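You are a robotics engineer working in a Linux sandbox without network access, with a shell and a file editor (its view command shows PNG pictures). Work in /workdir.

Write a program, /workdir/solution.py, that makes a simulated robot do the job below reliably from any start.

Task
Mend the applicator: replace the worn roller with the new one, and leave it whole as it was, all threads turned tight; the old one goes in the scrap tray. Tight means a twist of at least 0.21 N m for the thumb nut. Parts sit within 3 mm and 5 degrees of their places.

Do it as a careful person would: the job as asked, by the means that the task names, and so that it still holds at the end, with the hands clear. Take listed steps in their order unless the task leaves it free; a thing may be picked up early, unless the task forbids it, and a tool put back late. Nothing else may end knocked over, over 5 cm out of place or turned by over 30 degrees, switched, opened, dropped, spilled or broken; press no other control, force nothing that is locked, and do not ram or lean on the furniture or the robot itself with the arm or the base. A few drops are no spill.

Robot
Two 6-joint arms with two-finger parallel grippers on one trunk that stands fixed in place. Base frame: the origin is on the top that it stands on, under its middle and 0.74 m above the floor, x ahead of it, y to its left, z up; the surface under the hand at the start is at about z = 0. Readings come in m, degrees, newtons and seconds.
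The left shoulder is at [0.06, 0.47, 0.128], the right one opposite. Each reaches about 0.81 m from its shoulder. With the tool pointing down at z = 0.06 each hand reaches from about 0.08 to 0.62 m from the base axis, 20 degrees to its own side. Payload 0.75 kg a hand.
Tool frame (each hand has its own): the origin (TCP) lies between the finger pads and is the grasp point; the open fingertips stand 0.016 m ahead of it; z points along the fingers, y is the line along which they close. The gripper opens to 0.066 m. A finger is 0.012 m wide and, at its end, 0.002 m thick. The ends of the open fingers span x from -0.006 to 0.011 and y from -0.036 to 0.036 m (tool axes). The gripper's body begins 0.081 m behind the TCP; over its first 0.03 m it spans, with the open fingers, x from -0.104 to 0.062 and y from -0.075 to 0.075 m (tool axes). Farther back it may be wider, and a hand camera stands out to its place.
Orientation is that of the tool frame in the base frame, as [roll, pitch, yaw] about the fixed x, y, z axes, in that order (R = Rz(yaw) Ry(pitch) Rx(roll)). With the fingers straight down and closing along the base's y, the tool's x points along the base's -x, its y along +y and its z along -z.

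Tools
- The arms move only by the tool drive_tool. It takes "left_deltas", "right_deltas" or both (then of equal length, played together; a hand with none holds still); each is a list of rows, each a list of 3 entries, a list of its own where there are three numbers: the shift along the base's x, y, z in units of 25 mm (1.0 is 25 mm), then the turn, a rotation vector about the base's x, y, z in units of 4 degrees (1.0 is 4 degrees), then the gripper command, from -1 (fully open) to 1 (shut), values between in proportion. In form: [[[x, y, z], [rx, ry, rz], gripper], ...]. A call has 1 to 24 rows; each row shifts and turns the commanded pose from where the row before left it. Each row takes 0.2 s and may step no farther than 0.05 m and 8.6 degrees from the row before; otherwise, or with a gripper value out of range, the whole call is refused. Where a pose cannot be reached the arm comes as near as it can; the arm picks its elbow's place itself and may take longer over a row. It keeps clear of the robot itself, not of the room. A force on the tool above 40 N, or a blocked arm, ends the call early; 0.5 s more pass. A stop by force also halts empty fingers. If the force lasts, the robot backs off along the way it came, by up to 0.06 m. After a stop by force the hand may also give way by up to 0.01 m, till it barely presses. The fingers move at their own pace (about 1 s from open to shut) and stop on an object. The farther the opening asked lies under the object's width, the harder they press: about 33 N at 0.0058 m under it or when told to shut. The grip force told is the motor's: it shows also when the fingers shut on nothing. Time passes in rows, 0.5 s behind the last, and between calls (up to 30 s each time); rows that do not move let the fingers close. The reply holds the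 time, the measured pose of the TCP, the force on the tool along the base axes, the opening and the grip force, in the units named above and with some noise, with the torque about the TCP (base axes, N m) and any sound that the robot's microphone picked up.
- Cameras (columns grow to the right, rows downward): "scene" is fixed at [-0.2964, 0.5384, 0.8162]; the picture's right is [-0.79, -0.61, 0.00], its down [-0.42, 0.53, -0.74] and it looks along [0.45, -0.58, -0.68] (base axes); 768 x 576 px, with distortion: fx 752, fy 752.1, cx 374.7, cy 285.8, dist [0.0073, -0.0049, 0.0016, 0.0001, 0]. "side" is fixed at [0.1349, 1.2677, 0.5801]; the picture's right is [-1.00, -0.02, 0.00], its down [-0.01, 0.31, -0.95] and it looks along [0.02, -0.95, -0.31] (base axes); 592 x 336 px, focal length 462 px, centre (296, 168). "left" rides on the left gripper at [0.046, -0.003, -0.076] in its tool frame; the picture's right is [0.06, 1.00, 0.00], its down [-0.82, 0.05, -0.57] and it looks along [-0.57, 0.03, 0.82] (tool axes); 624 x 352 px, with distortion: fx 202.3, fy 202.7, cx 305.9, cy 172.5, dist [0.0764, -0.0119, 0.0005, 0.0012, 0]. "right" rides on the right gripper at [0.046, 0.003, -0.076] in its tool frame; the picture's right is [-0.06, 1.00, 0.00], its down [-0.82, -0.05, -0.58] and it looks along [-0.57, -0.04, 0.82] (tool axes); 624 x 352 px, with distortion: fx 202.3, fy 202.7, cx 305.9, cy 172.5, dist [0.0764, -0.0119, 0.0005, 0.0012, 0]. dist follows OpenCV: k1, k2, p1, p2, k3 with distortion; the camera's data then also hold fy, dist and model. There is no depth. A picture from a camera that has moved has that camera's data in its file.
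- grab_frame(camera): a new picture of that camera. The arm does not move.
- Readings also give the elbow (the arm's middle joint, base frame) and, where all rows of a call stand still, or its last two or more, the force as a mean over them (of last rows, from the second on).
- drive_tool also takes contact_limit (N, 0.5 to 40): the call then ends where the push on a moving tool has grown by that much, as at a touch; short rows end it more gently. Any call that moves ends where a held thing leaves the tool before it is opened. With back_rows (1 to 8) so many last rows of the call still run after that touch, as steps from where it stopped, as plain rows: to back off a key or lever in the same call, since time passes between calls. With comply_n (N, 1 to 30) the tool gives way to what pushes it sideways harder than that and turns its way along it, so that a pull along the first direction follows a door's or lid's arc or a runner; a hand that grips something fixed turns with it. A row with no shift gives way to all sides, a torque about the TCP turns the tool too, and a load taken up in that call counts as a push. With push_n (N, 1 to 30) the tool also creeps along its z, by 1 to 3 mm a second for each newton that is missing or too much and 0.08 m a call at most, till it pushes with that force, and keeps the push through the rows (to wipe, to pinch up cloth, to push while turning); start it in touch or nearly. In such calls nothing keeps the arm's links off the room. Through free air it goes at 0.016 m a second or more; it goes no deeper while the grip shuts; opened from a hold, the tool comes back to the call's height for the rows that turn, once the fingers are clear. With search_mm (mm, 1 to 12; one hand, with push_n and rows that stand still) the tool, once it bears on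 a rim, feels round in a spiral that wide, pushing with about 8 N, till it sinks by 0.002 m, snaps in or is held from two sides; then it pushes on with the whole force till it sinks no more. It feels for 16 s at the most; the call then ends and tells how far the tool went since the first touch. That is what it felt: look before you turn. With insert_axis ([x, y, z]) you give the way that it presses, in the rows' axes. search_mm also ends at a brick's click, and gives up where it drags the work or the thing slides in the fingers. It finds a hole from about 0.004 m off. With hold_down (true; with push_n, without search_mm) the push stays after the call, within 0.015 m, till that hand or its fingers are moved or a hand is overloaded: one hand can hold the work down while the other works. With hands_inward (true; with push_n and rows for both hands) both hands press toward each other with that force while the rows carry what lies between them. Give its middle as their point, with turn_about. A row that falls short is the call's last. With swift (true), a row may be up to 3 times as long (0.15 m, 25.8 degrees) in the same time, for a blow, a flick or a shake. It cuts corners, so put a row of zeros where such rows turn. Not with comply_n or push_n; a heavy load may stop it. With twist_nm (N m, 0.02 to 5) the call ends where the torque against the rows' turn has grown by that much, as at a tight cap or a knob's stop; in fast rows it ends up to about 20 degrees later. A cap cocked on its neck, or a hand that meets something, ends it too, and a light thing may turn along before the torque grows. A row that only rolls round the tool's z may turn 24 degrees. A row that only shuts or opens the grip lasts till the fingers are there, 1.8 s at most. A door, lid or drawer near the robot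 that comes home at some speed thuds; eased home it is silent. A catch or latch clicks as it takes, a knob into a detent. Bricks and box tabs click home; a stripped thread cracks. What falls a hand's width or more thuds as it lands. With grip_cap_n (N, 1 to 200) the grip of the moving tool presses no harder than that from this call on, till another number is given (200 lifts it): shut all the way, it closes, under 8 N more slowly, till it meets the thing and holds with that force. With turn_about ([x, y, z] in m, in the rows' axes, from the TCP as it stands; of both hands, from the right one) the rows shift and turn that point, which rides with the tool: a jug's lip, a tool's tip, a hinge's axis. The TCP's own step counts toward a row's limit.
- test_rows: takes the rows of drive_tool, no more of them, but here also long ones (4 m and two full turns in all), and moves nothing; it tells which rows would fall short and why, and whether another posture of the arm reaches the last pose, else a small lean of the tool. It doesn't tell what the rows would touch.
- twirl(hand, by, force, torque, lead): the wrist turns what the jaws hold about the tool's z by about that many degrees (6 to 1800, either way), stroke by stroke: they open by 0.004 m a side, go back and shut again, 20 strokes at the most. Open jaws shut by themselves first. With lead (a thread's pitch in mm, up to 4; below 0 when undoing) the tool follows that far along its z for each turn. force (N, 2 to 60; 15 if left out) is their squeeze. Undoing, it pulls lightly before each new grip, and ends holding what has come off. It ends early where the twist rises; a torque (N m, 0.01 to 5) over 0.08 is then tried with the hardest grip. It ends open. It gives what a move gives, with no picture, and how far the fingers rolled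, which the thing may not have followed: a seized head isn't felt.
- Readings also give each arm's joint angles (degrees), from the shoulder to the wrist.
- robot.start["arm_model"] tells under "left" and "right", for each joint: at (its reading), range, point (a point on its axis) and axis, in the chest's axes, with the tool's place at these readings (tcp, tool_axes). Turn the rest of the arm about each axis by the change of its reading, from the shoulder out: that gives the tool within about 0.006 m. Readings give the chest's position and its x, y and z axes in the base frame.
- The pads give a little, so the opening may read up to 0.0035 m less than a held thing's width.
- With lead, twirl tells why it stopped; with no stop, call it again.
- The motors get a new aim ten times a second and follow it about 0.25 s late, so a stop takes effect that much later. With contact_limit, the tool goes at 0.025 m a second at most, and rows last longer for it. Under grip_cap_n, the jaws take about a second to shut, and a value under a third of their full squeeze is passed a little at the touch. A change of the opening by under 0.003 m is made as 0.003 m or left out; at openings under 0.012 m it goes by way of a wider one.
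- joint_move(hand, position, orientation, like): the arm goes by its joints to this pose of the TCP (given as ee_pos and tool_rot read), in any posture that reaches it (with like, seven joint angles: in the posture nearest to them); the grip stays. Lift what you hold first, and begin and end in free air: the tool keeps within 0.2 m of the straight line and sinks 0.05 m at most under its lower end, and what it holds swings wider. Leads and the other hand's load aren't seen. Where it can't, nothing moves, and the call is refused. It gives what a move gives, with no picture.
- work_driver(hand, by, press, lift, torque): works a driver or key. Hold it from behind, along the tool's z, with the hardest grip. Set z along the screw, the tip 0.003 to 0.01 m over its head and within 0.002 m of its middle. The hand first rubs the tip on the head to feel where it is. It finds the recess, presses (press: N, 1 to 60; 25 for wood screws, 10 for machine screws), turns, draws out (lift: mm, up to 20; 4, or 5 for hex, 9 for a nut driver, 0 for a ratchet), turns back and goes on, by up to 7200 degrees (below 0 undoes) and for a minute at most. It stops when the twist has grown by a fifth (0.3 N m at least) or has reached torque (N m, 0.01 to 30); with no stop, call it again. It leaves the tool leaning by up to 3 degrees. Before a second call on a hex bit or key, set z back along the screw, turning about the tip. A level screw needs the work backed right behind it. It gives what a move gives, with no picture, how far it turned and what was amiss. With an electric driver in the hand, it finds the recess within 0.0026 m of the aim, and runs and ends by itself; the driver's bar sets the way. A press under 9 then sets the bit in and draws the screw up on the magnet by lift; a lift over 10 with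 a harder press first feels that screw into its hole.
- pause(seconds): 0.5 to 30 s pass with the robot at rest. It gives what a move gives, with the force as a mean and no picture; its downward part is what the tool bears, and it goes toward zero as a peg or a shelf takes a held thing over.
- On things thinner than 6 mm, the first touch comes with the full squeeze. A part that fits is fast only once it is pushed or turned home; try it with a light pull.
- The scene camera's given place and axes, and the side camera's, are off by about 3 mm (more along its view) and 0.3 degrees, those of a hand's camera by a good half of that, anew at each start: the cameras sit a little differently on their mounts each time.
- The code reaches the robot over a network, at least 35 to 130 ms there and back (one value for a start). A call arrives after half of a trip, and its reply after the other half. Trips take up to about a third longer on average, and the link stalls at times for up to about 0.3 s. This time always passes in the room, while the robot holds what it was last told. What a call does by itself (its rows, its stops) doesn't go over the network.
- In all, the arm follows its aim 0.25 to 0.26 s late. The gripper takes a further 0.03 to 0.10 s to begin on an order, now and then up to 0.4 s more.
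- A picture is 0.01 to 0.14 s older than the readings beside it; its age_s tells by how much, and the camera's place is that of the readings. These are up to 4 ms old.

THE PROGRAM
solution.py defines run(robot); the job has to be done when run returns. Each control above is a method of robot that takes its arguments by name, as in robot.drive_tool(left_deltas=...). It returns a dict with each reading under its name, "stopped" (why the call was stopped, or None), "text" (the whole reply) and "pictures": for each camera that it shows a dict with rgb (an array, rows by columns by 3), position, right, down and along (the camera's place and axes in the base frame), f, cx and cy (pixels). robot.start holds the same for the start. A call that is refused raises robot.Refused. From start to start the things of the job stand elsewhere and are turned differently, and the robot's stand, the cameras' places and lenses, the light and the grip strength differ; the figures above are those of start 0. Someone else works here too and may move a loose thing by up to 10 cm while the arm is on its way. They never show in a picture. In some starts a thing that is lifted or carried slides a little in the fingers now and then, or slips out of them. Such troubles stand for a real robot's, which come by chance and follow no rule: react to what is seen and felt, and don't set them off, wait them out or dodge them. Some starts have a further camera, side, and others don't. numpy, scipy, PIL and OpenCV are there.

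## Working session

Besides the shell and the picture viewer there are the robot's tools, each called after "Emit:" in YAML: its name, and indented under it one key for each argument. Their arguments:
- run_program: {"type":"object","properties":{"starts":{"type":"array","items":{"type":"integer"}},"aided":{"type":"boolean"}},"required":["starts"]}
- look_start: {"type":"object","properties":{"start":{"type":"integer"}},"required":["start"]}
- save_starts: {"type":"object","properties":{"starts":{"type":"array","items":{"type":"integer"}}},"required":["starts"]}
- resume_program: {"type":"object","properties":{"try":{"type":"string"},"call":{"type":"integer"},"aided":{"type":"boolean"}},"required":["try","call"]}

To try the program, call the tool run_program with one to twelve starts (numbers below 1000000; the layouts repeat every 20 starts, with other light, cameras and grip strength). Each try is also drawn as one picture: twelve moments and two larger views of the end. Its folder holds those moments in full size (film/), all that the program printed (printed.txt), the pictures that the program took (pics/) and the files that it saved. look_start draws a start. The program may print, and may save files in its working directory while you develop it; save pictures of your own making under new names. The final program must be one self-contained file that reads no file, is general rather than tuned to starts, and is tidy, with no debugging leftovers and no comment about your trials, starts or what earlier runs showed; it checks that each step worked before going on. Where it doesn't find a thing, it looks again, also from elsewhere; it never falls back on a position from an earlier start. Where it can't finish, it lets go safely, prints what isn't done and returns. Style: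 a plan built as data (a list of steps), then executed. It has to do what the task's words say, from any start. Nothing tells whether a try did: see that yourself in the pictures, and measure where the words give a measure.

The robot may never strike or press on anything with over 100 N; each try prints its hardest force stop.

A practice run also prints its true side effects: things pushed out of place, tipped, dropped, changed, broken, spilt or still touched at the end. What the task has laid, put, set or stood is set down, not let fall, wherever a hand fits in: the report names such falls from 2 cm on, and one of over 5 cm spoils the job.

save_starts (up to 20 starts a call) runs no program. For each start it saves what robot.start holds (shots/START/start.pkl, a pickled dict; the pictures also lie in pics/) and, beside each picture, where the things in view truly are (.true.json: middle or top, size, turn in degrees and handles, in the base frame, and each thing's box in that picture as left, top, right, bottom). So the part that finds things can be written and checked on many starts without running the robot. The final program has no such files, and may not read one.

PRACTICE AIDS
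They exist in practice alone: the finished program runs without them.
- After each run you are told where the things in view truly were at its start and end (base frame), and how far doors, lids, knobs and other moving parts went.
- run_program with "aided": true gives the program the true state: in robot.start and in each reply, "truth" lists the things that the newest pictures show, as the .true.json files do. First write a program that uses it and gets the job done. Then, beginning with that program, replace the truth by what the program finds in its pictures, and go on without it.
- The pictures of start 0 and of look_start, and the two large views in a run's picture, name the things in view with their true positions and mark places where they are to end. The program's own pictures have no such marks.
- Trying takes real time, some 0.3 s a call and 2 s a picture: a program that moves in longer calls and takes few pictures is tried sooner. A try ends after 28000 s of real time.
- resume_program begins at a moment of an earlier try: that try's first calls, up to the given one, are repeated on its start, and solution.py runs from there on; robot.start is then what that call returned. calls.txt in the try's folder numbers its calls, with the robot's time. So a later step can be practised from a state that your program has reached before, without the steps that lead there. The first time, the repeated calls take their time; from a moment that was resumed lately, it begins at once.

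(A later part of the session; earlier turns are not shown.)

```bash
cd /workdir && cat src/g_job* && cat dev.py drop.py
```

```text
# ---------------------------------------------------------------- the job

WRIST_END = 165.0       # the last joint turns from here to the opposite angle in one stroke
NUT_HOLD, STROKE_OPENING = NUT.holds[0], 0.045
SEATED_TWIST, TIGHT_TWIST = 0.12, 0.42      # N m; the latter leaves a margin for the wrist's friction
AIM_OFFSETS = [(0, 0), (0, 0), (1, 0), (-1, 0), (0, 1), (0, -1)]    # mm, for one attempt after another
TRIES = 12


class Job(Mover):
    """The steps of the repair.  Each can be begun again after trouble."""

    def survey(self):
        for hand in self.hands:
            hand.swing(hand.home)
        if not any(self.bench.frame or self.bench.find_applicator(view) for view in self.tour()):
            raise Trouble("the applicator is nowhere to be seen")
        for view in [self.overview()] + [self.look(hand) for hand in self.hands]:
            for part in self.bench.parts.values():
                if part.state == LOST:
                    self.bench.hunt(view, part)

    def lay_aside(self, part):
        if part.state == SEATED and part.kind is NUT:
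            self.unscrew(part)
        if not part.stands_on_table():
            self.park(self.holder(part) or self.pick_up(part, part.seat), part.seat)

    def inspect_rollers(self, worn):
        hand = self.nearer_hand(worn.middle())
        self.travel(hand, fingers_down(worn.seat[:3, 3] + 0.13 * UP, yaw_of(worn.seat) + 90))
        view = self.look(hand)
        self.bench.tell_rollers_apart(view)
        self.verify(view, worn)

    def scrap(self, part, tray):
        place = upright(tray.pose[:3, 3] + TRAY_FLOOR * UP)
        if part.state == LOOSE and lies_in(part, tray) and not (part.fell and self.best_grip(part, place)):
            return
        hand = self.bring(part, place)
        view, place = self.hover_over(hand, place, 0.075)
        self.verify(view, tray)
        place[:3, 3] = tray.pose[:3, 3] + TRAY_FLOOR * UP
        hand.settle(raised(place @ inverse(hand.held), 0.075))
        self.set_down(hand, place, place)
        if not lies_in(part, tray):
            raise Trouble(f"the {part.name} is not in the tray")

    # -- fitting parts onto pins and studs

    def line_up(self, hand, place, offset):
        """Bring the load just over its pin or stud, by eye; the tool's pose with the load at the place."""
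        part = hand.load
        place = pose(np.r_[offset, 0] * 1e-3) @ place
        height, lever = entry_height(part) + 0.003, 0.0 if part.kind.round else STUD_Y
        for tried in range(5):
            if not hand.holds_squarely():
                raise Trouble(f"the {part.name} has shifted in the fingers")
            goal = raised(place @ inverse(hand.held), height)
            miss = hand.miss(goal)
            if np.hypot(*miss[3:5]) > 1.5 or np.hypot(*miss[:2]) > 0.003:
                hand.creep(raised(hand.tool, max(miss[2] + 0.005, 0.0)))
                hand.follow([raised(goal, 0.015)])
            elif tried and max(np.hypot(*miss[:2]), abs(np.radians(miss[5])) * lever) < 0.0007:
                break
            if abs(hand.miss(goal)[2]) > 0.0025:
                hand.creep(goal)
            else:
                hand.align(goal, 0.0005, lever)
            self.look(hand)
        return place @ inverse(hand.held)

    def slide_on(self, part):
        """Slide a roller or the plate down its pins to its seat."""
        if part.state != SEATED:
            hand = self.bring(part, part.seat)
            place = self.hover_over(hand, part.seat, entry_height(part) + 0.02)[1]
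            for offset in AIM_OFFSETS:
                hand.creep(raised(self.line_up(hand, place, offset), -0.001), stride=0.005 if part.kind is PLATE else 0.008)
                if part.pose[2, 3] - place[2, 3] < 0.0025:
                    self.release(hand, SEATED, place)
                    break
            else:
                raise Trouble(f"the {part.name} does not go on")
        if not part.is_on_seat():
            part.state = LOOSE
            raise Trouble(f"the {part.name} is not on its seat")

    # -- the thumb nuts

    def over_nut(self, hand, nut, wrist):
        """The tool's pose on a nut that is on its stud, with the last joint at an angle."""
        return hand.wound(fingers_down((*nut.seat[:2, 3], nut.pose[2, 3] + NUT_HOLD.pose[2, 3]), yaw_of(hand.tool)), wrist)

    def reach_nut(self, hand, nut, wrist):
        hand.opening = NUT_HOLD.opening
        self.travel(hand, raised(self.over_nut(hand, nut, wrist), 0.035))
        self.look(hand)
        hand.follow([raised(self.over_nut(hand, nut, wrist), 0.022)])
        self.verify(self.look(hand), nut)
        if not hand.creep(self.over_nut(hand, nut, wrist)):
            raise Trouble(f"the fingers met something on their way to the {nut.name}")
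        self.look(hand)

    def grip_nut(self, hand, nut, wrist):
        """Wind the open hand back to an angle of the last joint, and shut it on the nut."""
        if abs(hand.angles[5] - wrist) > 10:
            hand.set_opening(STROKE_OPENING)
            lean = hand.miss(self.over_nut(hand, nut, hand.angles[5])) * (0, 0, 0, 1, 1, 0)
            if np.linalg.norm(lean) > 1.5:
                hand.drive([0.8 * lean])
            hand.roll(hand.angles[5] - wrist, rise=hand.miss(self.over_nut(hand, nut, hand.angles[5]))[2])
        hand.align(self.over_nut(hand, nut, hand.angles[5]), 0.0015)
        hand.set_opening(SHUT)
        if not hand.grips(nut):
            raise Trouble(f"the fingers missed the {nut.name}")

    def turn_nut(self, hand, nut, angle, **options):
        """Turn the gripped nut, anticlockwise from above, and follow its thread."""
        before, lead = hand.angles[5], THREAD_PITCH / 360
        height = hand.miss(self.over_nut(hand, nut, before))[2]
        hand.roll(angle, rise=lead * angle + np.clip(height, -0.0015, 0.0015), **options)
        lift = np.clip(nut.pose[2, 3] + lead * (before - hand.angles[5]), NUT_SEAT, STUD_TOP) - nut.pose[2, 3]
        nut.pose = raised(nut.pose, lift)

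    def comes_off(self, hand):
        """Pull lightly at the gripped nut; if its thread holds, give way again."""
        height, force, pulled = hand.tool[2, 3], hand.force[2], 0.0
        for step in (0.006, 0.004, 0.004, 0.004):
            hand.drive([np.r_[0, 0, step, 0, 0, 0], STILL])
            pulled += step
            if hand.tool[2, 3] - height > 0.005:
                return True
            if force - hand.force[2] > 18:
                break
        hand.drive([np.r_[0, 0, -pulled, 0, 0, 0]])
        return False

    def unscrew(self, nut):
        hand = self.nearer_hand(nut.middle())
        self.reach_nut(hand, nut, WRIST_END)
        for _ in range(14):
            self.grip_nut(hand, nut, WRIST_END)
            self.turn_nut(hand, nut, 2 * WRIST_END)
            held = inverse(hand.tool) @ pose(np.r_[hand.tool[:2, 3], nut.pose[2, 3]], nut.pose[:3, :3])
            if STUD_TOP - nut.pose[2, 3] < 0.003 and self.comes_off(hand):
                nut.pose = hand.tool @ held
                hand.take(nut)
                return
        raise Trouble(f"the {nut.name} does not come off")

    def start_nut(self, nut):
        """Set a nut on its stud and turn it till its thread holds."""
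        hand = self.bring(nut, nut.seat)
        tool = hand.wound(nut.seat @ inverse(hand.held), -WRIST_END)
        place = tool @ hand.held
        self.travel(hand, raised(tool, entry_height(nut) + 0.02))
        self.look(hand)
        for offset in AIM_OFFSETS:
            hand.creep(raised(self.line_up(hand, place, offset), entry_height(nut)))
            hand.drive([STILL] * 6, push_n=4)
            hand.roll(-2 * WRIST_END, push_n=4)
            if not self.comes_off(hand):
                hand.load, nut.state = None, SEATED
                nut.pose = raised(nut.seat, entry_height(nut) - THREAD_PITCH)
                return
            hand.roll(hand.angles[5] + WRIST_END, rise=0.004)
        raise Trouble(f"the thread of the {nut.name} does not take")

    def nip_up(self, hand, nut):
        """Turn a nut that meets resistance in small steps; True once it is tight."""
        start, twists = hand.tool, [0.0]
        while hand.angles[5] < WRIST_END and apart(hand.tool, start) < 0.002 and len(twists) < 26:
            hand.roll(-3.0)
            twists.append(hand.twist)
            if min(twists[-2:]) > TIGHT_TWIST - 0.04 and twists[-1] > TIGHT_TWIST:
                return True
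        return False

    def screw_on(self, nut):
        if nut.state != SEATED:
            self.start_nut(nut)
        hand = self.nearer_hand(nut.middle())
        if apart(hand.tool, self.over_nut(hand, nut, 0.0)) > 0.008:
            self.reach_nut(hand, nut, -WRIST_END)
        for _ in range(14):
            self.grip_nut(hand, nut, -WRIST_END)
            near_seat = nut.pose[2, 3] - NUT_SEAT < 0.003
            self.turn_nut(hand, nut, -2 * WRIST_END, pace=15.0 if near_seat else 23.9, twist_nm=SEATED_TWIST)
            if hand.stopped and self.nip_up(hand, nut):
                break
        else:
            raise Trouble(f"the {nut.name} does not get tight")
        hand.roll(4.0)
        hand.set_opening(NUT_HOLD.opening)
        hand.follow([raised(hand.tool, 0.03)], pace=0.015)
        self.verify(self.look(hand), nut)
        if apart(nut.pose, nut.seat) > 0.002:
            raise Trouble(f"the {nut.name} is stiff before it reaches the plate")

    def finish(self, worn, tray):
        view = self.overview()
        for part in (tray, worn):
            if not self.bench.confirm(view, part):
                self.verify(self.look_over(part.middle(), 0), part)
        self.scrap(worn, tray)
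        for hand in self.hands:
            self.go_home(hand)

    # -- running the plan

    def attempt(self, step):
        parts = [self.bench.parts[name] for name in step.parts]
        for hand in self.hands:
            hand.dead_ends = []
        for tried in range(TRIES):
            try:
                if tried:
                    self.recover()
                for part in parts + list(self.bench.parts.values()):
                    if part.state == LOST:
                        self.locate(part)
                step.action(self, *parts)
                return True
            except (Trouble, self.robot.Refused) as trouble:
                print(f"Trouble in the step to {step.what}: {trouble}")
        return False

    def withdraw(self):
        """Put down what the hands hold, on a free place or else on what lies below, and take them away."""
        for hand in sorted(self.hands, key=lambda hand: hand.load is None):
            with suppress(Trouble, self.robot.Refused):
                self.recover()
                if hand.load:
                    self.park(hand, hand.load.seat)
            with suppress(Trouble, self.robot.Refused):
                if hand.load:
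                    hand.creep(raised(hand.tool, -hand.load.pose[2, 3]), stride=0.005)
                    hand.let_go(LOST)
                self.go_home(hand)


def lies_in(part, tray):
    return bool((np.abs(carry(inverse(tray.pose), part.middle())) < (0.045, 0.05, 0.04)).all())


@dataclass
class Step:
    what: str
    action: callable
    parts: tuple = ()


PLAN = [
    Step("find the applicator", Job.survey),
    Step("unscrew the first thumb nut and lay it aside", Job.lay_aside, ("first nut",)),
    Step("unscrew the second thumb nut and lay it aside", Job.lay_aside, ("second nut",)),
    Step("lift the side plate off and lay it aside", Job.lay_aside, ("side plate",)),
    Step("make sure which roller is the worn one", Job.inspect_rollers, ("worn roller",)),
    Step("put the worn roller in the scrap tray", Job.scrap, ("worn roller", "scrap tray")),
    Step("slide the new roller onto the free pin", Job.slide_on, ("new roller",)),
    Step("put the side plate back", Job.slide_on, ("side plate",)),
    Step("screw the first thumb nut on tight", Job.screw_on, ("first nut",)),
    Step("screw the second thumb nut on tight", Job.screw_on, ("second nut",)),
    Step("take the hands clear and check the result", Job.finish, ("worn roller", "scrap tray")),
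]


def run(robot):
    job = Job(robot)
    for number, step in enumerate(PLAN):
        if not job.attempt(step):
            job.withdraw()
            print("Not done: " + "; ".join(left.what for left in PLAN[number:]) + ".")
            return
    print("The applicator is mended, and the worn roller is in the scrap tray.")
"""dev only: runs lib's plan with logging, truth comparison and checkpoints."""
import pickle, sys, time, traceback, numpy as np
import lib, harness
from lib import *
np.set_printoptions(suppress=True,linewidth=220,precision=1)
R=None; JOB=None; VERB=1
def mm(x):
    x=np.asarray(x,float); return (x*1e3).round(1) if len(x)<6 else (x/MM_DEGREES).round(2)
OUT=[None]; CLOCK=[0]; LOUD=[True]; TROUBLES=[]
def say(*a,loud=False):
    CLOCK[0]=R.last.get('clock',CLOCK[0]); line=f"[{R.n} {CLOCK[0]:.0f}] "+' '.join(str(x) for x in a)
    if OUT[0] is None: OUT[0]=open('log.txt','w')
    print(line,file=OUT[0],flush=True)
    if loud and LOUD[0]: print(line[:130],flush=True)
    if 'T:' in line: TROUBLES.append(line)
lib.__all__=[k for k in vars(lib) if not k.startswith('_')]
lib.print=lambda *a:say(*[str(x).replace('Trouble in the step to','T:') for x in a],loud=True)
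def bname(b): return getattr(b,'name',None) or ('frame' if b.solids is FRAME else 'trunk' if b.solids is TRUNK else 'base')
def case(kind,view,part,others,**k):
    with open('cases.pkl','ab') as f: pickle.dump(dict(n=R.n,pic=R.picn,kind=kind,name=part.name,state=part.state,pose=None if part.pose is None else part.pose.copy(),camera=view.camera.copy(),unsteady=view.unsteady,
        hidden=cv2.imencode('.png',(view.clear<1).astype(np.uint8))[1],others=[(bname(b),b.pose.copy()) for b in others],**k),f)
NAMES={'first nut':'thumb nut','second nut':'thumb nut','new roller':'roller','sound roller':'roller'}
SHIFT=[np.zeros(3)]
def truth(part):
    t=R.truth
    if not t: return ''
    t=t['things'] if isinstance(t,dict) else t
    c=[x for x in t if 'centre' in x and x['name']==NAMES.get(part.name,part.name)]
    if not c or part.pose is None: return ''
    mid=carry(part.pose,(0,0,part.kind.size[2]/2))-SHIFT[0]
    x=min(c,key=lambda x:np.linalg.norm(mid-x['centre']))
    return f"| true {mm(x['centre']).round().astype(int)} d {mm(mid-x['centre'])} tilt {tilt_of(part.pose):.1f}/{x['tilt']}"+(f" yaw {yaw_of(part.pose):.2f}/{x['yaw']}" if not part.kind.round else f" yaw {x['yaw']}")
def wrap_(cls,name,after=None,before=None):
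    f=getattr(cls,name)
    if hasattr(f,'orig'): return
    def g(self,*a,**k):
        b=before(self,*a,**k) if before else None
        r=f(self,*a,**k)
        if after: after(self,r,b,*a,**k)
        return r
    g.orig=f; setattr(cls,name,g)
LAST={}
def hs(h): return f"{h.side[0]} tool {mm(h.tool[:3,3])} yaw {yaw_of(h.tool):.0f} lean {180-tilt_of(h.tool):.1f} q6 {h.angles[5]:.0f} lag {mm(gap(h.command,h.reading)[:3])} w {h.width} F {h.force} T {h.twist}"
def patch():
    wrap_(View,'fit',lambda s,r,b,*a,**k:LAST.update(fit=r))
    wrap_(View,'agreement',lambda s,r,b,*a,**k:LAST.update(ag=r))
    fs=lambda:f"{LAST['fit'].edges} {LAST['fit'].share:.2f}"
    wrap_(Hand,'sight',lambda s,r,b,*a:say('  sight',s.side[0],r,fs(),'jump',mm(gap(s.tool,b))),lambda s,*a:s.tool)
    wrap_(Hand,'see_load',lambda s,r,b,*a:say('  load',s.load_seen,fs(),f"ag {LAST['ag']:.2f}",'foot',mm(s.held[:3,3]),'axis',(s.held[:2,2]*57.3).round(1),'d',mm(gap(s.held,b)),truth(s.load)),lambda s,v,o:case('load',v,s.load,o,tool=s.tool) or s.held)
    wrap_(Bench,'confirm',lambda s,r,b,v,p:say('  confirm',p.name,r,fs(),f"ag {LAST['ag']:.2f}",'at',mm(p.pose[:3,3]),'d',mm(gap(p.pose,b)),truth(p)),lambda s,v,p:case('confirm',v,p,s.bodies(p),truth=R.truth) or p.pose)
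    wrap_(Bench,'hunt',lambda s,r,b,v,p:say('  hunt',p.name,round(r,2),*((p.state,mm(p.pose[:3,3])) if r else ()),truth(p)),lambda s,v,p:case('hunt',v,p,s.bodies(p),seat=p.seat,truth=R.truth))
    wrap_(Bench,'is_bare',lambda s,r,b,v,k,p:say('  bare',r,mm(p[:3,3]),round(yaw_of(p))))
    def found(s,r,b,v):
        if r and R.truth:
            t=R.truth['things'] if isinstance(R.truth,dict) else R.truth
            x=[x for x in t if x['name']=='side plate']
            if x: SHIFT[0]=np.r_[s.frame.pose[:2,3]-x[0]['centre'][:2],0]
        say('  applicator',r,*((mm(s.frame.pose[:3,3]),round(yaw_of(s.frame.pose),2),'shift',mm(SHIFT[0])) if r else ()))
    wrap_(Bench,'find_applicator',found)
    wrap_(Hand,'creep',lambda s,r,b,g,**k:say('  creep',r,R.n-b,'miss',mm(s.miss(g)),hs(s)),lambda s,*a,**k:R.n)
    wrap_(Hand,'align',lambda s,r,b,g,*a,**k:R.n>b and VERB>0 and say('  align',R.n-b,'miss',mm(s.miss(g))),lambda s,*a,**k:R.n)
    wrap_(Hand,'take',lambda s,r,b,p:say('  take',p.name,'foot',mm(s.held[:3,3]),'axis',(s.held[:2,2]*57.3).round(1),hs(s)))
    wrap_(Mover,'travel',lambda s,r,b,h,g:say(' travel','miss',mm(gap(g,h.tool)),hs(h)))
    wrap_(Job,'turn_nut',lambda s,r,b,h,n,*a,**k:say('  turn',f"nut z {n.pose[2,3]*1e3:.1f}",hs(h),'STOP' if h.stopped else ''))
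    wrap_(Job,'comes_off',lambda s,r,b,h:say('  pull',r,R.n-b,hs(h)),lambda s,h:R.n)
    def nip(s,r,b,h,n):
        say('  nip',r,[R.log[i].get(h.side+'_wrist_torque')[2] for i in range(b,R.n+1)],hs(h))
    wrap_(Job,'nip_up',nip,lambda s,*a:R.n)
    wrap_(Mover,'make_room',None,lambda s,p:say(' make_room',p.name))
    wrap_(Mover,'drag',None,lambda s,h,p:say(' drag',p.name))
    wrap_(Mover,'reach_for',None,lambda s,p,h,o,t:say(' reach_for',p.name,h.side[0],'use',o.use,'cost',round(o.cost,4),'open',round(o.opening,3),'lean',round(180-tilt_of(t)),'askew',round(57.3*t[2,1]),'tilt',round(tilt_of(p.pose))))
    wrap_(Mover,'stopover',lambda s,r,b,h,p:say(' stopover',r and (mm(r[1][:3,3]).tolist(),round(yaw_of(r[1])),round(tilt_of(r[0]))),f'cpu {time.process_time()-b:.1f}'),lambda *a:time.process_time())
    wrap_(Hand,'swing',None,lambda s,g:say(' swing',s.side))
    wrap_(Mover,'recover',None,lambda s:say(' recover'))
    def drove(s,r,b,steps,**k):
        if VERB>1: say('    drive',len(steps),mm(np.sum(steps,0)),k or '',hs(s))
    wrap_(Hand,'drive',drove)
class Proxy(harness.Proxy):
    def save(s,e):
        s.__dict__.setdefault('log',{})[s.n]={k:v for k,v in e[2].items() if k!='pictures'} if isinstance(e[2],dict) else {}
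        if isinstance(e[2],dict):
            x=[l for l in e[2]['text'].split('\n') if 'sound' in l.lower() or 'heard' in l.lower()]
            if s.n and (x or (e[2].get('stopped') and 'torque grew' not in e[2]['stopped'])): say("!!",e[2].get('stopped'),x,loud=True)
            if e[2].get('pictures'): s.__dict__['picn']=s.n
        if s.f:
            pickle.dump((s.n,)+e,s.f); s.f.flush()
def checkpoint(job,i):
    job.robot=None
    for h in job.hands: h.robot=None
    pickle.dump((job,i,R.n,SHIFT[0]),open(f'ck{i}.pkl','wb'))
    job.robot=R
    for h in job.hands: h.robot=R
def restore(path):
    job,i,n,SHIFT[0]=pickle.load(open(path,'rb')); R.n=n; job.robot=R
    for h in job.hands: h.robot=R
    kinds={'first nut':NUT,'second nut':NUT,'side plate':PLATE,'worn roller':WORN_ROLLER,'sound roller':ROLLER,'new roller':ROLLER,'scrap tray':TRAY}
    for p in job.bench.parts.values(): p.kind=kinds[p.name]; p.solids=p.kind.solids
    if job.bench.frame: job.bench.frame.solids=FRAME
    return job,i
def run(robot,ck=None,last=99,verb=1,save=True,hook=None):
    global R,JOB,VERB
    VERB=verb; R=Proxy(robot); patch(); t0=time.process_time()
    job,first=restore(ck) if ck else (Job(R),0); JOB=job
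    try:
        for i,step in list(enumerate(PLAN))[first:last+1]:
            if save: checkpoint(job,i)
            say(f'=== {i} {step.what} (cpu {time.process_time()-t0:.0f})')
            if hook: hook(job,i)
            if not job.attempt(step):
                say('GAVE UP',loud=True); job.withdraw(); return False
        if save: checkpoint(job,i+1)
        say(f'DONE cpu {time.process_time()-t0:.0f}',loud=True); return True
    except Exception:
        say(traceback.format_exc()); traceback.print_exc(limit=-2,file=sys.stdout); return False
def log(run):
    return {e[0]:e[1:] for e in harness.load(run)}
"""dev only: induced drops."""
import dev, lib, os, numpy as np, time, traceback, builtins
from lib import *
from dev import say
class Dropper:
    """wraps the real robot; opens the fingers in mid-carry when armed"""
    def __init__(s,r,seed): s.r=r; s.Refused=r.Refused; s.start=r.start; s.armed=0; s.rng=np.random.default_rng(seed)
    def __getattr__(s,k): return getattr(s.r,k)
    def drive_tool(s,**k):
        key=[x for x in k if 'deltas' in x][0]; rows=k[key]; side=key.split('_')[0]
        h=[h for h in dev.JOB.hands if h.side==side][0]
        if s.armed and h.load and len(k)==1 and len(rows)>=4 and sum(np.hypot(*r[0][:2]) for r in rows)>2:
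            s.armed-=1
            if s.armed==0:
                n=int(s.rng.integers(1,len(rows)-1)); g=1-2*min(.066,h.load.kind.width(h.held)+.012)/.066
                rows=[list(r) for r in rows[:n+2]]
                for r in rows[n:]: r[2]=g
                s.r.drive_tool(**{key:rows}); r=s.r.drive_tool(**{key:[[[0,0,0],[0,0,0],1]]})
                r=dict(s.r.joint_move(hand=side,position=r[side+'_ee_pos'],orientation=r[side+'_tool_rot'],like=r[side+'_joint angles'])); r['stopped']='DROP '+h.load.name
                return r
        return s.r.drive_tool(**k)
def errand(job,part):
    hand=job.bring(part,part.seat); job.hover_over(hand,part.seat,entry_height(part)+.02); job.park(hand,part.seat)
def tell(job):
    job.overview(); t=dev.R.truth; t=t['things'] if isinstance(t,dict) else t
    return [(x['name'][:6],dev.mm(x['centre']).round().astype(int).tolist(),x['tilt']) for x in t if x['name'] in('side plate','thumb nut','roller','worn roller') and (x['tilt']>3)]
def run(robot,count=10,budget=1100,names=('first nut','second nut','side plate','side plate','side plate','new roller','new roller','new roller','worn roller')):
    seed=int(os.getcwd().split('start')[-1].split('_')[0]); D=Dropper(robot,seed)
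    if not dev.run(D,last=4,save=False): return
    job=dev.JOB; P=job.bench.parts; dead=set()
    job.attempt(Step('pre',Job.lay_aside,('worn roller',)))
    dev.LOUD[0]=False
    for i in range(count):
        alive=[n for n in names if n not in dead]
        if not alive or dev.CLOCK[0]>budget: break
        name=str(D.rng.choice(alive)); D.armed=int(D.rng.integers(1,3)); n0=dev.R.n; t0=dev.CLOCK[0]; c0=time.process_time()
        say('=== drop',name); dev.TROUBLES.clear()
        try:
            ok=job.attempt(Step('x',errand,(name,)))
            if not ok:
                dead.add(name); D.armed=0; job.withdraw()
                for k in [k for k,p in P.items() if p.state==LOST]: dead.add(k); del P[k]
        except Exception:
            say(traceback.format_exc()); traceback.print_exc(limit=-2,file=__import__('sys').stdout); return
        builtins.print(f"{'ok' if ok else 'FAIL'} {name} {n0}-{dev.R.n} t{dev.CLOCK[0]-t0:.0f} cpu{time.process_time()-c0:.0f} tr{len(dev.TROUBLES)}",flush=True)
```

```bash
cd /workdir && cat fake.py | head -120; cat why.py | head -40
```

```text
"""dev only: crude stand-in robot (no physics) for logic tests."""
import pickle, json, glob, sys, os, numpy as np, cv2
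from lib import *
import lib
T_=TINT_MEAN.astype(float); tot=3.15*np.exp(T_[:,0]); S=tot-.15; G=(S+2*T_[:,2]*tot)/3; RB=S-G
COL=np.c_[(RB+T_[:,1]*tot)/2,G,(RB-T_[:,1]*tot)/2]*[170,160,130]
class Refused(Exception): pass
class Fake:
    Refused=Refused
    def __init__(s,n,drop=None):
        s.s0=pickle.load(open(f'/workdir/shots/{n}/start.pkl','rb')); s.t=0; s.drop=drop
        T=[x for f in glob.glob(f'/workdir/shots/{n}/pics/*.true.json') for x in json.load(open(f))['things'] if 'centre' in x]
        get=lambda name:[x for x in T if x['name']==name and (name!='roller' or x['centre'][2]<.04)]
        W=pose((*get('side plate')[0]['centre'][:2],0)); s.frame=Body(FRAME,W)
        tr=get('scrap tray'); tr=upright((*tr[0]['centre'][:2],0),tr[0]['yaw']+90) if tr else pose((.2,.215,0))
        s.parts=[Part('side plate',PLATE,W@pose((0,0,PLATE_SEAT))),Part('thumb nut',NUT,W@pose((0,-STUD_Y,NUT_SEAT))),Part('thumb nut',NUT,W@pose((0,STUD_Y,NUT_SEAT))),
          Part('worn roller',WORN_ROLLER,W@pose((0,-PIN_Y,ROLLER_SEAT))),Part('roller',ROLLER,W@pose((0,PIN_Y,ROLLER_SEAT))),Part('roller',ROLLER,pose((*get('roller')[0]['centre'][:2],0))),Part('scrap tray',TRAY,tr)]
        for p in s.parts: p.turns=-15. if p.kind is NUT else None
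        s.fixed=[Body(TRUNK,pose())]+[Body(ARM_BASE,pose((.06,y,0))) for y in(.47,-.47)]+[Body([block('brown',0,.2,(0,.2),(-.6,.6))],pose((.41,0,0)))]
        s.h={}
        for side in('left','right'):
            h=s.h[side]=type('H',(),{})(); h.chain=Chain(s.s0,side); h.w=.066; h.load=None; h.T=0; h.F=0
            h.read=h.cmd=pose(s.s0[side+'_ee_pos'],Rotation.from_euler('xyz',s.s0[side+'_tool_rot'],degrees=True).as_matrix())
            h.mount=inverse(h.read)@stated_pose(s.s0['pictures'][side]); h.off=np.random.default_rng(n).normal(size=6)*[1,.5,.5,1.5,1.5,1.5]
        s.start=dict(s.s0,**s.reply(('left','right')))
    def true(s,h): return h.chain.place(h.chain.solve(h.read)+h.off)[0]
    def render(s,cam):
        pic=dict(s.s0['pictures'][cam]); L=Lens(pic); h=s.h.get(cam)
        C=s.true(h)@h.mount if h else stated_pose(pic)
        px=np.mgrid[0:L.size[0],0:L.size[1]].transpose(2,1,0).reshape(-1,2)
        key='rays'+cam
        if key not in s.__dict__: s.__dict__[key]=L.rays(px)
        rays=s.__dict__[key]@C[:3,:3].T
        d,t,o=cast([s.frame]+s.parts+s.fixed,C[:3,3],rays); sp=C[:3,3]+rays*d[:,None]
        t[(o<0)&((sp[:,0]<-.15)|(d>3))]=TINT_NUMBER['dark']
        im=COL[t].reshape(L.size[1],L.size[0],3).astype(np.float32)
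        if h:
            h.width=h.w
            for side in(-1,1): cv2.fillPoly(im,[np.rint(16*L.project(carry(inverse(h.mount),Hand.finger(h,side,np.arange(0,6,.125))))).astype(np.int32)],COL[TINT_NUMBER['dark']].tolist(),shift=4)
        pic['rgb']=np.clip(cv2.GaussianBlur(im,(0,0),.7)+np.random.normal(0,1.5,im.shape),0,255).astype(np.uint8); return pic
    def reply(s,cams=(),stopped=None):
        r=dict(stopped=stopped,text='',clock=round(s.t,1),pictures={c:s.render(c) for c in cams})
        if len(cams)==2: r['pictures']['scene']=s.s0['pictures']['scene']
        r['truth']=[dict(name=p.name,centre=carry(p.pose,(0,0,p.kind.size[2]/2)),yaw=round(yaw_of(p.pose),1),tilt=round(tilt_of(p.pose),1)) for p in s.parts]
        for k,h in s.h.items():
            q=np.insert(h.chain.solve(h.read)*h.chain.signs,2,0)
            r.update({k+'_ee_pos':h.read[:3,3],k+'_tool_rot':Rotation.from_matrix(h.read[:3,:3]).as_euler('xyz',degrees=True),k+'_joint angles':q,k+'_width':round(h.w,4),k+'_force':[0,0,round(h.F,1)],k+'_wrist_torque':[0,0,round(h.T,2)]})
        return r
    def grab_frame(s,camera): return s.reply((camera,))
    def joint_move(s,hand,position,orientation,like):
        h=s.h[hand]; h.read=h.cmd=pose(position,Rotation.from_euler('xyz',orientation,degrees=True).as_matrix()); s.t+=3; return s.reply()
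    def drive_tool(s,left_deltas=None,right_deltas=None,twist_nm=None,push_n=None):
        side='left' if left_deltas else 'right'; h=s.h[side]; rows=left_deltas or right_deltas; s.t+=.6; stopped=None
        assert 0<len(rows)<=24
        for sh,tu,g in rows:
            st=np.r_[np.array(sh)*.025,np.array(tu)*4]; s.t+=.2; roll=abs(unit(st[3:])@h.cmd[:3,2])>.999
            assert np.linalg.norm(st[:3])<=.05 and np.linalg.norm(st[3:])<=(24 if roll else 8.6) and abs(g)<=1,st
            want=(1-g)*.033; T=s.true(h)
            w0=h.w
            if h.load and want>h.w:
                p=h.load; h.load=None; s.t+=.5
                if p.kind is PLATE and 30<tilt_of(p.pose)<150: p.pose=upright(p.pose[:3,3]*(1,1,0),yaw_of(p.pose))
            if push_n and not h.load and s.parts[0].distance(carry(T,(0,0,.02)))<.002: s.parts[0].pose=pose(st[:3])@s.parts[0].pose
            if not h.load:
                h.w=want
                for p in s.parts[:-1]:
                    c=carry(inverse(T)@p.pose,p.kind.middle); wd=p.kind.width(inverse(T)@p.pose)
                    if want<wd and p.distance(carry(T,[(0,0,.004),(0,0,.013)])).min()<0 and w0>wd:
                        h.load=p; h.w=wd-.002; s.t+=.8
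                        if p.turns is None: p.pose=pose(-c[1]*T[:3,1])@p.pose
                        h.held=inverse(T)@p.pose
            q0=h.chain.solve(h.read); h.cmd=h.read=shifted(h.cmd,st); h.F=h.T=0; q=h.chain.solve(h.read); p=h.load
            if abs(q[5]-q0[5])>60 or abs(q[5])>175.5 or q[2]<5: print('!! FAKE joint trouble',q0.round(),q.round())
            if p and p.kind is NUT and p.turns is None and push_n and abs(p.pose[2,3]-STUD_TOP)<.003: p.turns=2180.; p.pose=pose((*s.frame.pose[:2,3]+(0,np.sign(p.pose[1,3]+.15)*STUD_Y),0))
            if p and p.turns is not None:
                p.turns+=q0[5]-q[5]; p.pose=pose((*p.pose[:2,3],NUT_SEAT+max(p.turns,0)/360*THREAD_PITCH)); h.T=max(0,-p.turns*.022)*(q[5]>q0[5])
                dz=s.true(h)[2,3]-(p.pose[2,3]-h.held[2,3]*-1)
                dz=(s.true(h)@h.held)[2,3]-p.pose[2,3]
                if p.turns>2180.5: p.turns=None; h.held=inverse(s.true(h))@p.pose
                elif dz>.002: h.read=raised(h.read,.002-dz); h.F=-3600*(dz-.002)
                if twist_nm and h.T>twist_nm: stopped='the torque grew'; p.turns=-6; h.T=.13; break
            elif p:
                p.pose=s.true(h)@h.held
                fl=.004*lies_in(p,s.parts[-1])
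                lo=p.points()[:,2].min()
                if lo<fl: h.F=3600*(fl-lo); h.read=raised(h.read,fl-lo); p.pose=s.true(h)@h.held
                if s.drop and s.drop(s,h,p): h.load=None; h.w=0; stopped='the thing left the tool'; break
            pts=carry(s.true(h),gripper_points(h.w))
            for b in [s.frame]+s.parts+s.fixed:
                if b is not p and b.distance(pts).min()<-.003: print('!! FAKE touch',getattr(b,'name','fixed'),side,(s.true(h)[:3,3]*1e3).round(),round(b.distance(pts).min()*1e3))
        if push_n or stopped: h.cmd=h.read
        return s.reply(stopped=stopped)
if __name__=='__main__':
    import dev
    d='/tmp/f'+sys.argv[1]; os.system(f'rm -rf {d}; mkdir {d}'); os.chdir(d)
    for n in sys.argv[1:]: dev.run(Fake(int(n)),save=False)
import sys,re,glob,numpy as np,dev
from lib import *
for f in sorted(glob.glob(f'/workdir/runs/{sys.argv[1]}*/log.txt')):
    run=f.split('/')[-2]; L=open(f).read().split('\n')
    ns=[(int(l.split()[0][1:]),i) for i,l in enumerate(L) if '] T:' in l and ("can't reach" in l or 'fell short' in l)]
    if not ns: continue
    log=dev.log('runs/'+run); last=''
    for n,i in ns:
        name,kw,r=log[n]; side='left' if 'left_deltas' in kw else 'right'
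        t=[x for x in r['text'].split('\n') if 'reach' in x]; t=re.sub(r'.*out of reach','',t[0] if t else 'short')[:130]
        if t[:40]==last[:40]: continue
        last=t; prev=[l for l in L[max(0,i-3):i] if 'reach_for' in l or 'stopover' in l or 'recover' in l]
        print(run[-2:],n,t,'|',(np.array(r[side+'_ee_pos'])*1e3).round().astype(int),np.delete(np.array(r[side+'_joint angles']),2).round().astype(int),prev[-1].split('] ')[1][:75] if prev else '')
```

```bash
cd /workdir && grep -a -h -o "row [0-9].\{0,200\}" runs/009*/printed.txt | head -8; grep -a -h "reach" runs/009*/printed.txt | cut -c1-260 | sort | uniq -c | sort -rn | head -8; cat hb.py hb.sh
```

```text
row 4 (row 4: the arm would meet the robot's body; short by 0.051 m and 0.0 degrees; no clear posture reaches the last pose from here; it does with the tool turned by [-3.0, 15.0, 0.0] degrees about the ba
row 2 (row 2: joint 6 at its end (1 is at the shoulder); short by 0.001 m and 5.0 degrees; another posture of the arm reaches the last pose)
row 4 (row 4: the arm would meet the robot's body; short by 0.011 m and 0.0 degrees; no clear posture reaches the last pose from here; it does with the tool turned by [-14.0, 27.0, 0.0] degrees about the b
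row 4 (row 4: the arm would meet the robot's body; short by 0.011 m and 0.0 degrees; no clear posture reaches the last pose from here; it does with the tool turned by [2.0, 30.0, 0.0] degrees about the bas
row 4 (row 4: the arm would meet the robot's body; short by 0.016 m and 0.0 degrees; no clear posture reaches the last pose from here; it does with the tool turned by [-14.0, 27.0, 0.0] degrees about the b
row 4 (row 4: the arm would meet the robot's body; short by 0.062 m and 0.0 degrees; no clear posture reaches the last pose from here; it does with the tool turned by [-15.0, 1.0, 0.0] degrees about the ba
row 4 (row 4: the arm would meet the robot's body; short by 0.021 m and 0.0 degrees; no clear posture reaches the last pose from here; it does with the tool turned by [13.0, 7.0, 0.0] degrees about the bas
row 4 (row 4: the arm would meet the robot's body; short by 0.014 m and 0.0 degrees; no clear posture reaches the last pose from here; it does with the tool turned by [-29.0, 6.0, 0.0] degrees about the ba
      1 {'stopped': None, 'text': 'every row is in reach', 'every row is in reach': '', 'pictures': {}}
      1 right (0.25, 0.06) lean 15 yaw 70 right hand would fall short: row 1, 2, 3, 4 (row 1: the arm is stretched; short by 0.03 m and 3.0 degrees; another posture of the arm reaches the last pose)
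      1 right (0.25, 0.06) lean 0 yaw 70 right hand would fall short: row 1, 2, 3 (row 1: the arm is stretched; short by 0.03 m and 3.0 degrees; another posture of the arm reaches the last pose)
      1 right (0.104, 0.036) lean 15 yaw 85 right hand would fall short: row 2, 3 (row 2: the arm is stretched; short by 0.002 m and 37.0 degrees; another posture of the arm reaches the last pose)
      1 right (0.104, 0.036) lean 15 yaw 55 right hand would fall short: row 2, 3 (row 2: the arm is stretched; short by 0.001 m and 28.0 degrees; another posture of the arm reaches the last pose)
      1 right (0.104, 0.036) lean 15 yaw 25 right hand would fall short: row 2, 3 (row 2: the arm is stretched; short by 0.001 m and 18.0 degrees; another posture of the arm reaches the last pose)
      1 right (0.104, 0.036) lean 15 yaw 235 right hand would fall short: row 2, 3 (row 2: the arm is stretched; short by 0.004 m and 83.0 degrees; another posture of the arm reaches the last pose)
      1 right (0.104, 0.036) lean 15 yaw 205 right hand would fall short: row 2, 3 (row 2: the arm is stretched; short by 0.002 m and 80.0 degrees; another posture of the arm reaches the last pose)
"""hunt benchmark: hb.py make | hb.py run part/parts filter"""
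from t14 import *
import os
if sys.argv[1]=='make':
    out=[]
    for f in sorted(glob.glob('runs/017*'))+sorted(glob.glob('runs/014*')):
        run=f.split('/')[-1]; C=cases(run); L=dev.log(f); bare=scene_bare(C,L); seen={}
        for c in C:
            if c['kind']!='hunt' or c['n']<20 or not c['truth'] or 'tray' in c['name']: continue
            t=c['truth']; t=t['things'] if isinstance(t,dict) else t
            fr=[p for n,p in c['others'] if n=='frame'][0]; sh=np.r_[fr[:2,3]-(0.13 if fr[0,3]<.155 else 0.18,-0.15),0]
            same=[carry(p,KIND[n].middle) for n,p in c['others'] if KIND.get(n) is KIND[c['name']]]
            xs=[x for x in t if 'centre' in x and x['name']==dev.NAMES.get(c['name'],c['name']) and all(np.linalg.norm(x['centre']+sh-m)>.02 for m in same)]
            pic=list(L[c['pic']][2]['pictures'].values())[0]
            x=xs[0] if xs else None
            if x:
                v=View(pic,c['camera'],cv2.imdecode(c['hidden'],0)); vis=bool(v.shows(v.pixels(x['centre']+sh)[None])[0]); dist=np.linalg.norm(x['centre']-c['camera'][:3,3])
                if not vis: continue
            key=(c['name'],tuple(np.round(np.array(x['centre'])/.01)) if x else None); seen[key]=seen.get(key,0)+1
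            if seen[key]>(3 if x else 2): continue
            c=dict(c,run=run,x=x,sh=sh,bare=np.packbits(bare),png=dict(pic,rgb=cv2.imencode('.png',pic['rgb'])[1])); del c['truth']; out.append(c)
    pickle.dump(out,open('/tmp/hb.pkl','wb')); print(len(out),{n:sum(c['name']==n for c in out) for n in KIND})
def load(c):
    L={c['pic']:(0,0,dict(pictures=dict(a=dict(c['png'],rgb=cv2.imdecode(c['png']['rgb'],1)))))}
    v,b,p=setup(c,L,np.unpackbits(c['bare']).reshape(GRID.shape[:2])>0); p.fell=True; return v,b,p
if sys.argv[1]=='run':
    k,m=map(int,sys.argv[2].split('/'))
    for c in [c for c in pickle.load(open('/tmp/hb.pkl','rb')) if sys.argv[3] in c['name']][k::m]:
        v,b,p=load(c); p.pose=p.pose if len(sys.argv)>4 else (raised(p.pose,.3) if p.pose is not None else None); t=time.time(); s=b.hunt(v,p); x=c['x']; t=time.time()-t
        if x and s:
            d=(p.middle()-c['sh']-x['centre'])*1e3; dt=min(abs(tilt_of(g)-x['tilt']) for g in p.guises(p.pose)); res='ok' if np.linalg.norm(d)<7 and dt<12 else 'near' if np.linalg.norm(d)<25 else 'WRONG'
        else: res='MISS' if x else 'FALSE' if s else 'ok'; d=np.zeros(3); dt=0
        print(res,c['run'][2]+c['run'][-3:].replace('t','_'),c['n'],'S' if v.rgb.shape[0]>400 else 'h',f'{s:.2f} {t:.0f}s',d.round().astype(int),round(dt),x and (np.round(np.array(x['centre'])*1e3).astype(int).tolist(),x['tilt']),flush=True)
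export OMP_NUM_THREADS=1 OPENBLAS_NUM_THREADS=1
python3 hb.py run 0/2 "$@" > /tmp/h0 & python3 hb.py run 1/2 "$@" > /tmp/h1; wait
cat /tmp/h0 /tmp/h1 | sort -k2,3 > "/tmp/h_$1"; awk '{c[$1]++; t+=$6} END {for(k in c) printf "%s %d  ",k,c[k]; print "time",t}' "/tmp/h_$1"; grep -v ^ok "/tmp/h_$1" | tr -s ' '
```

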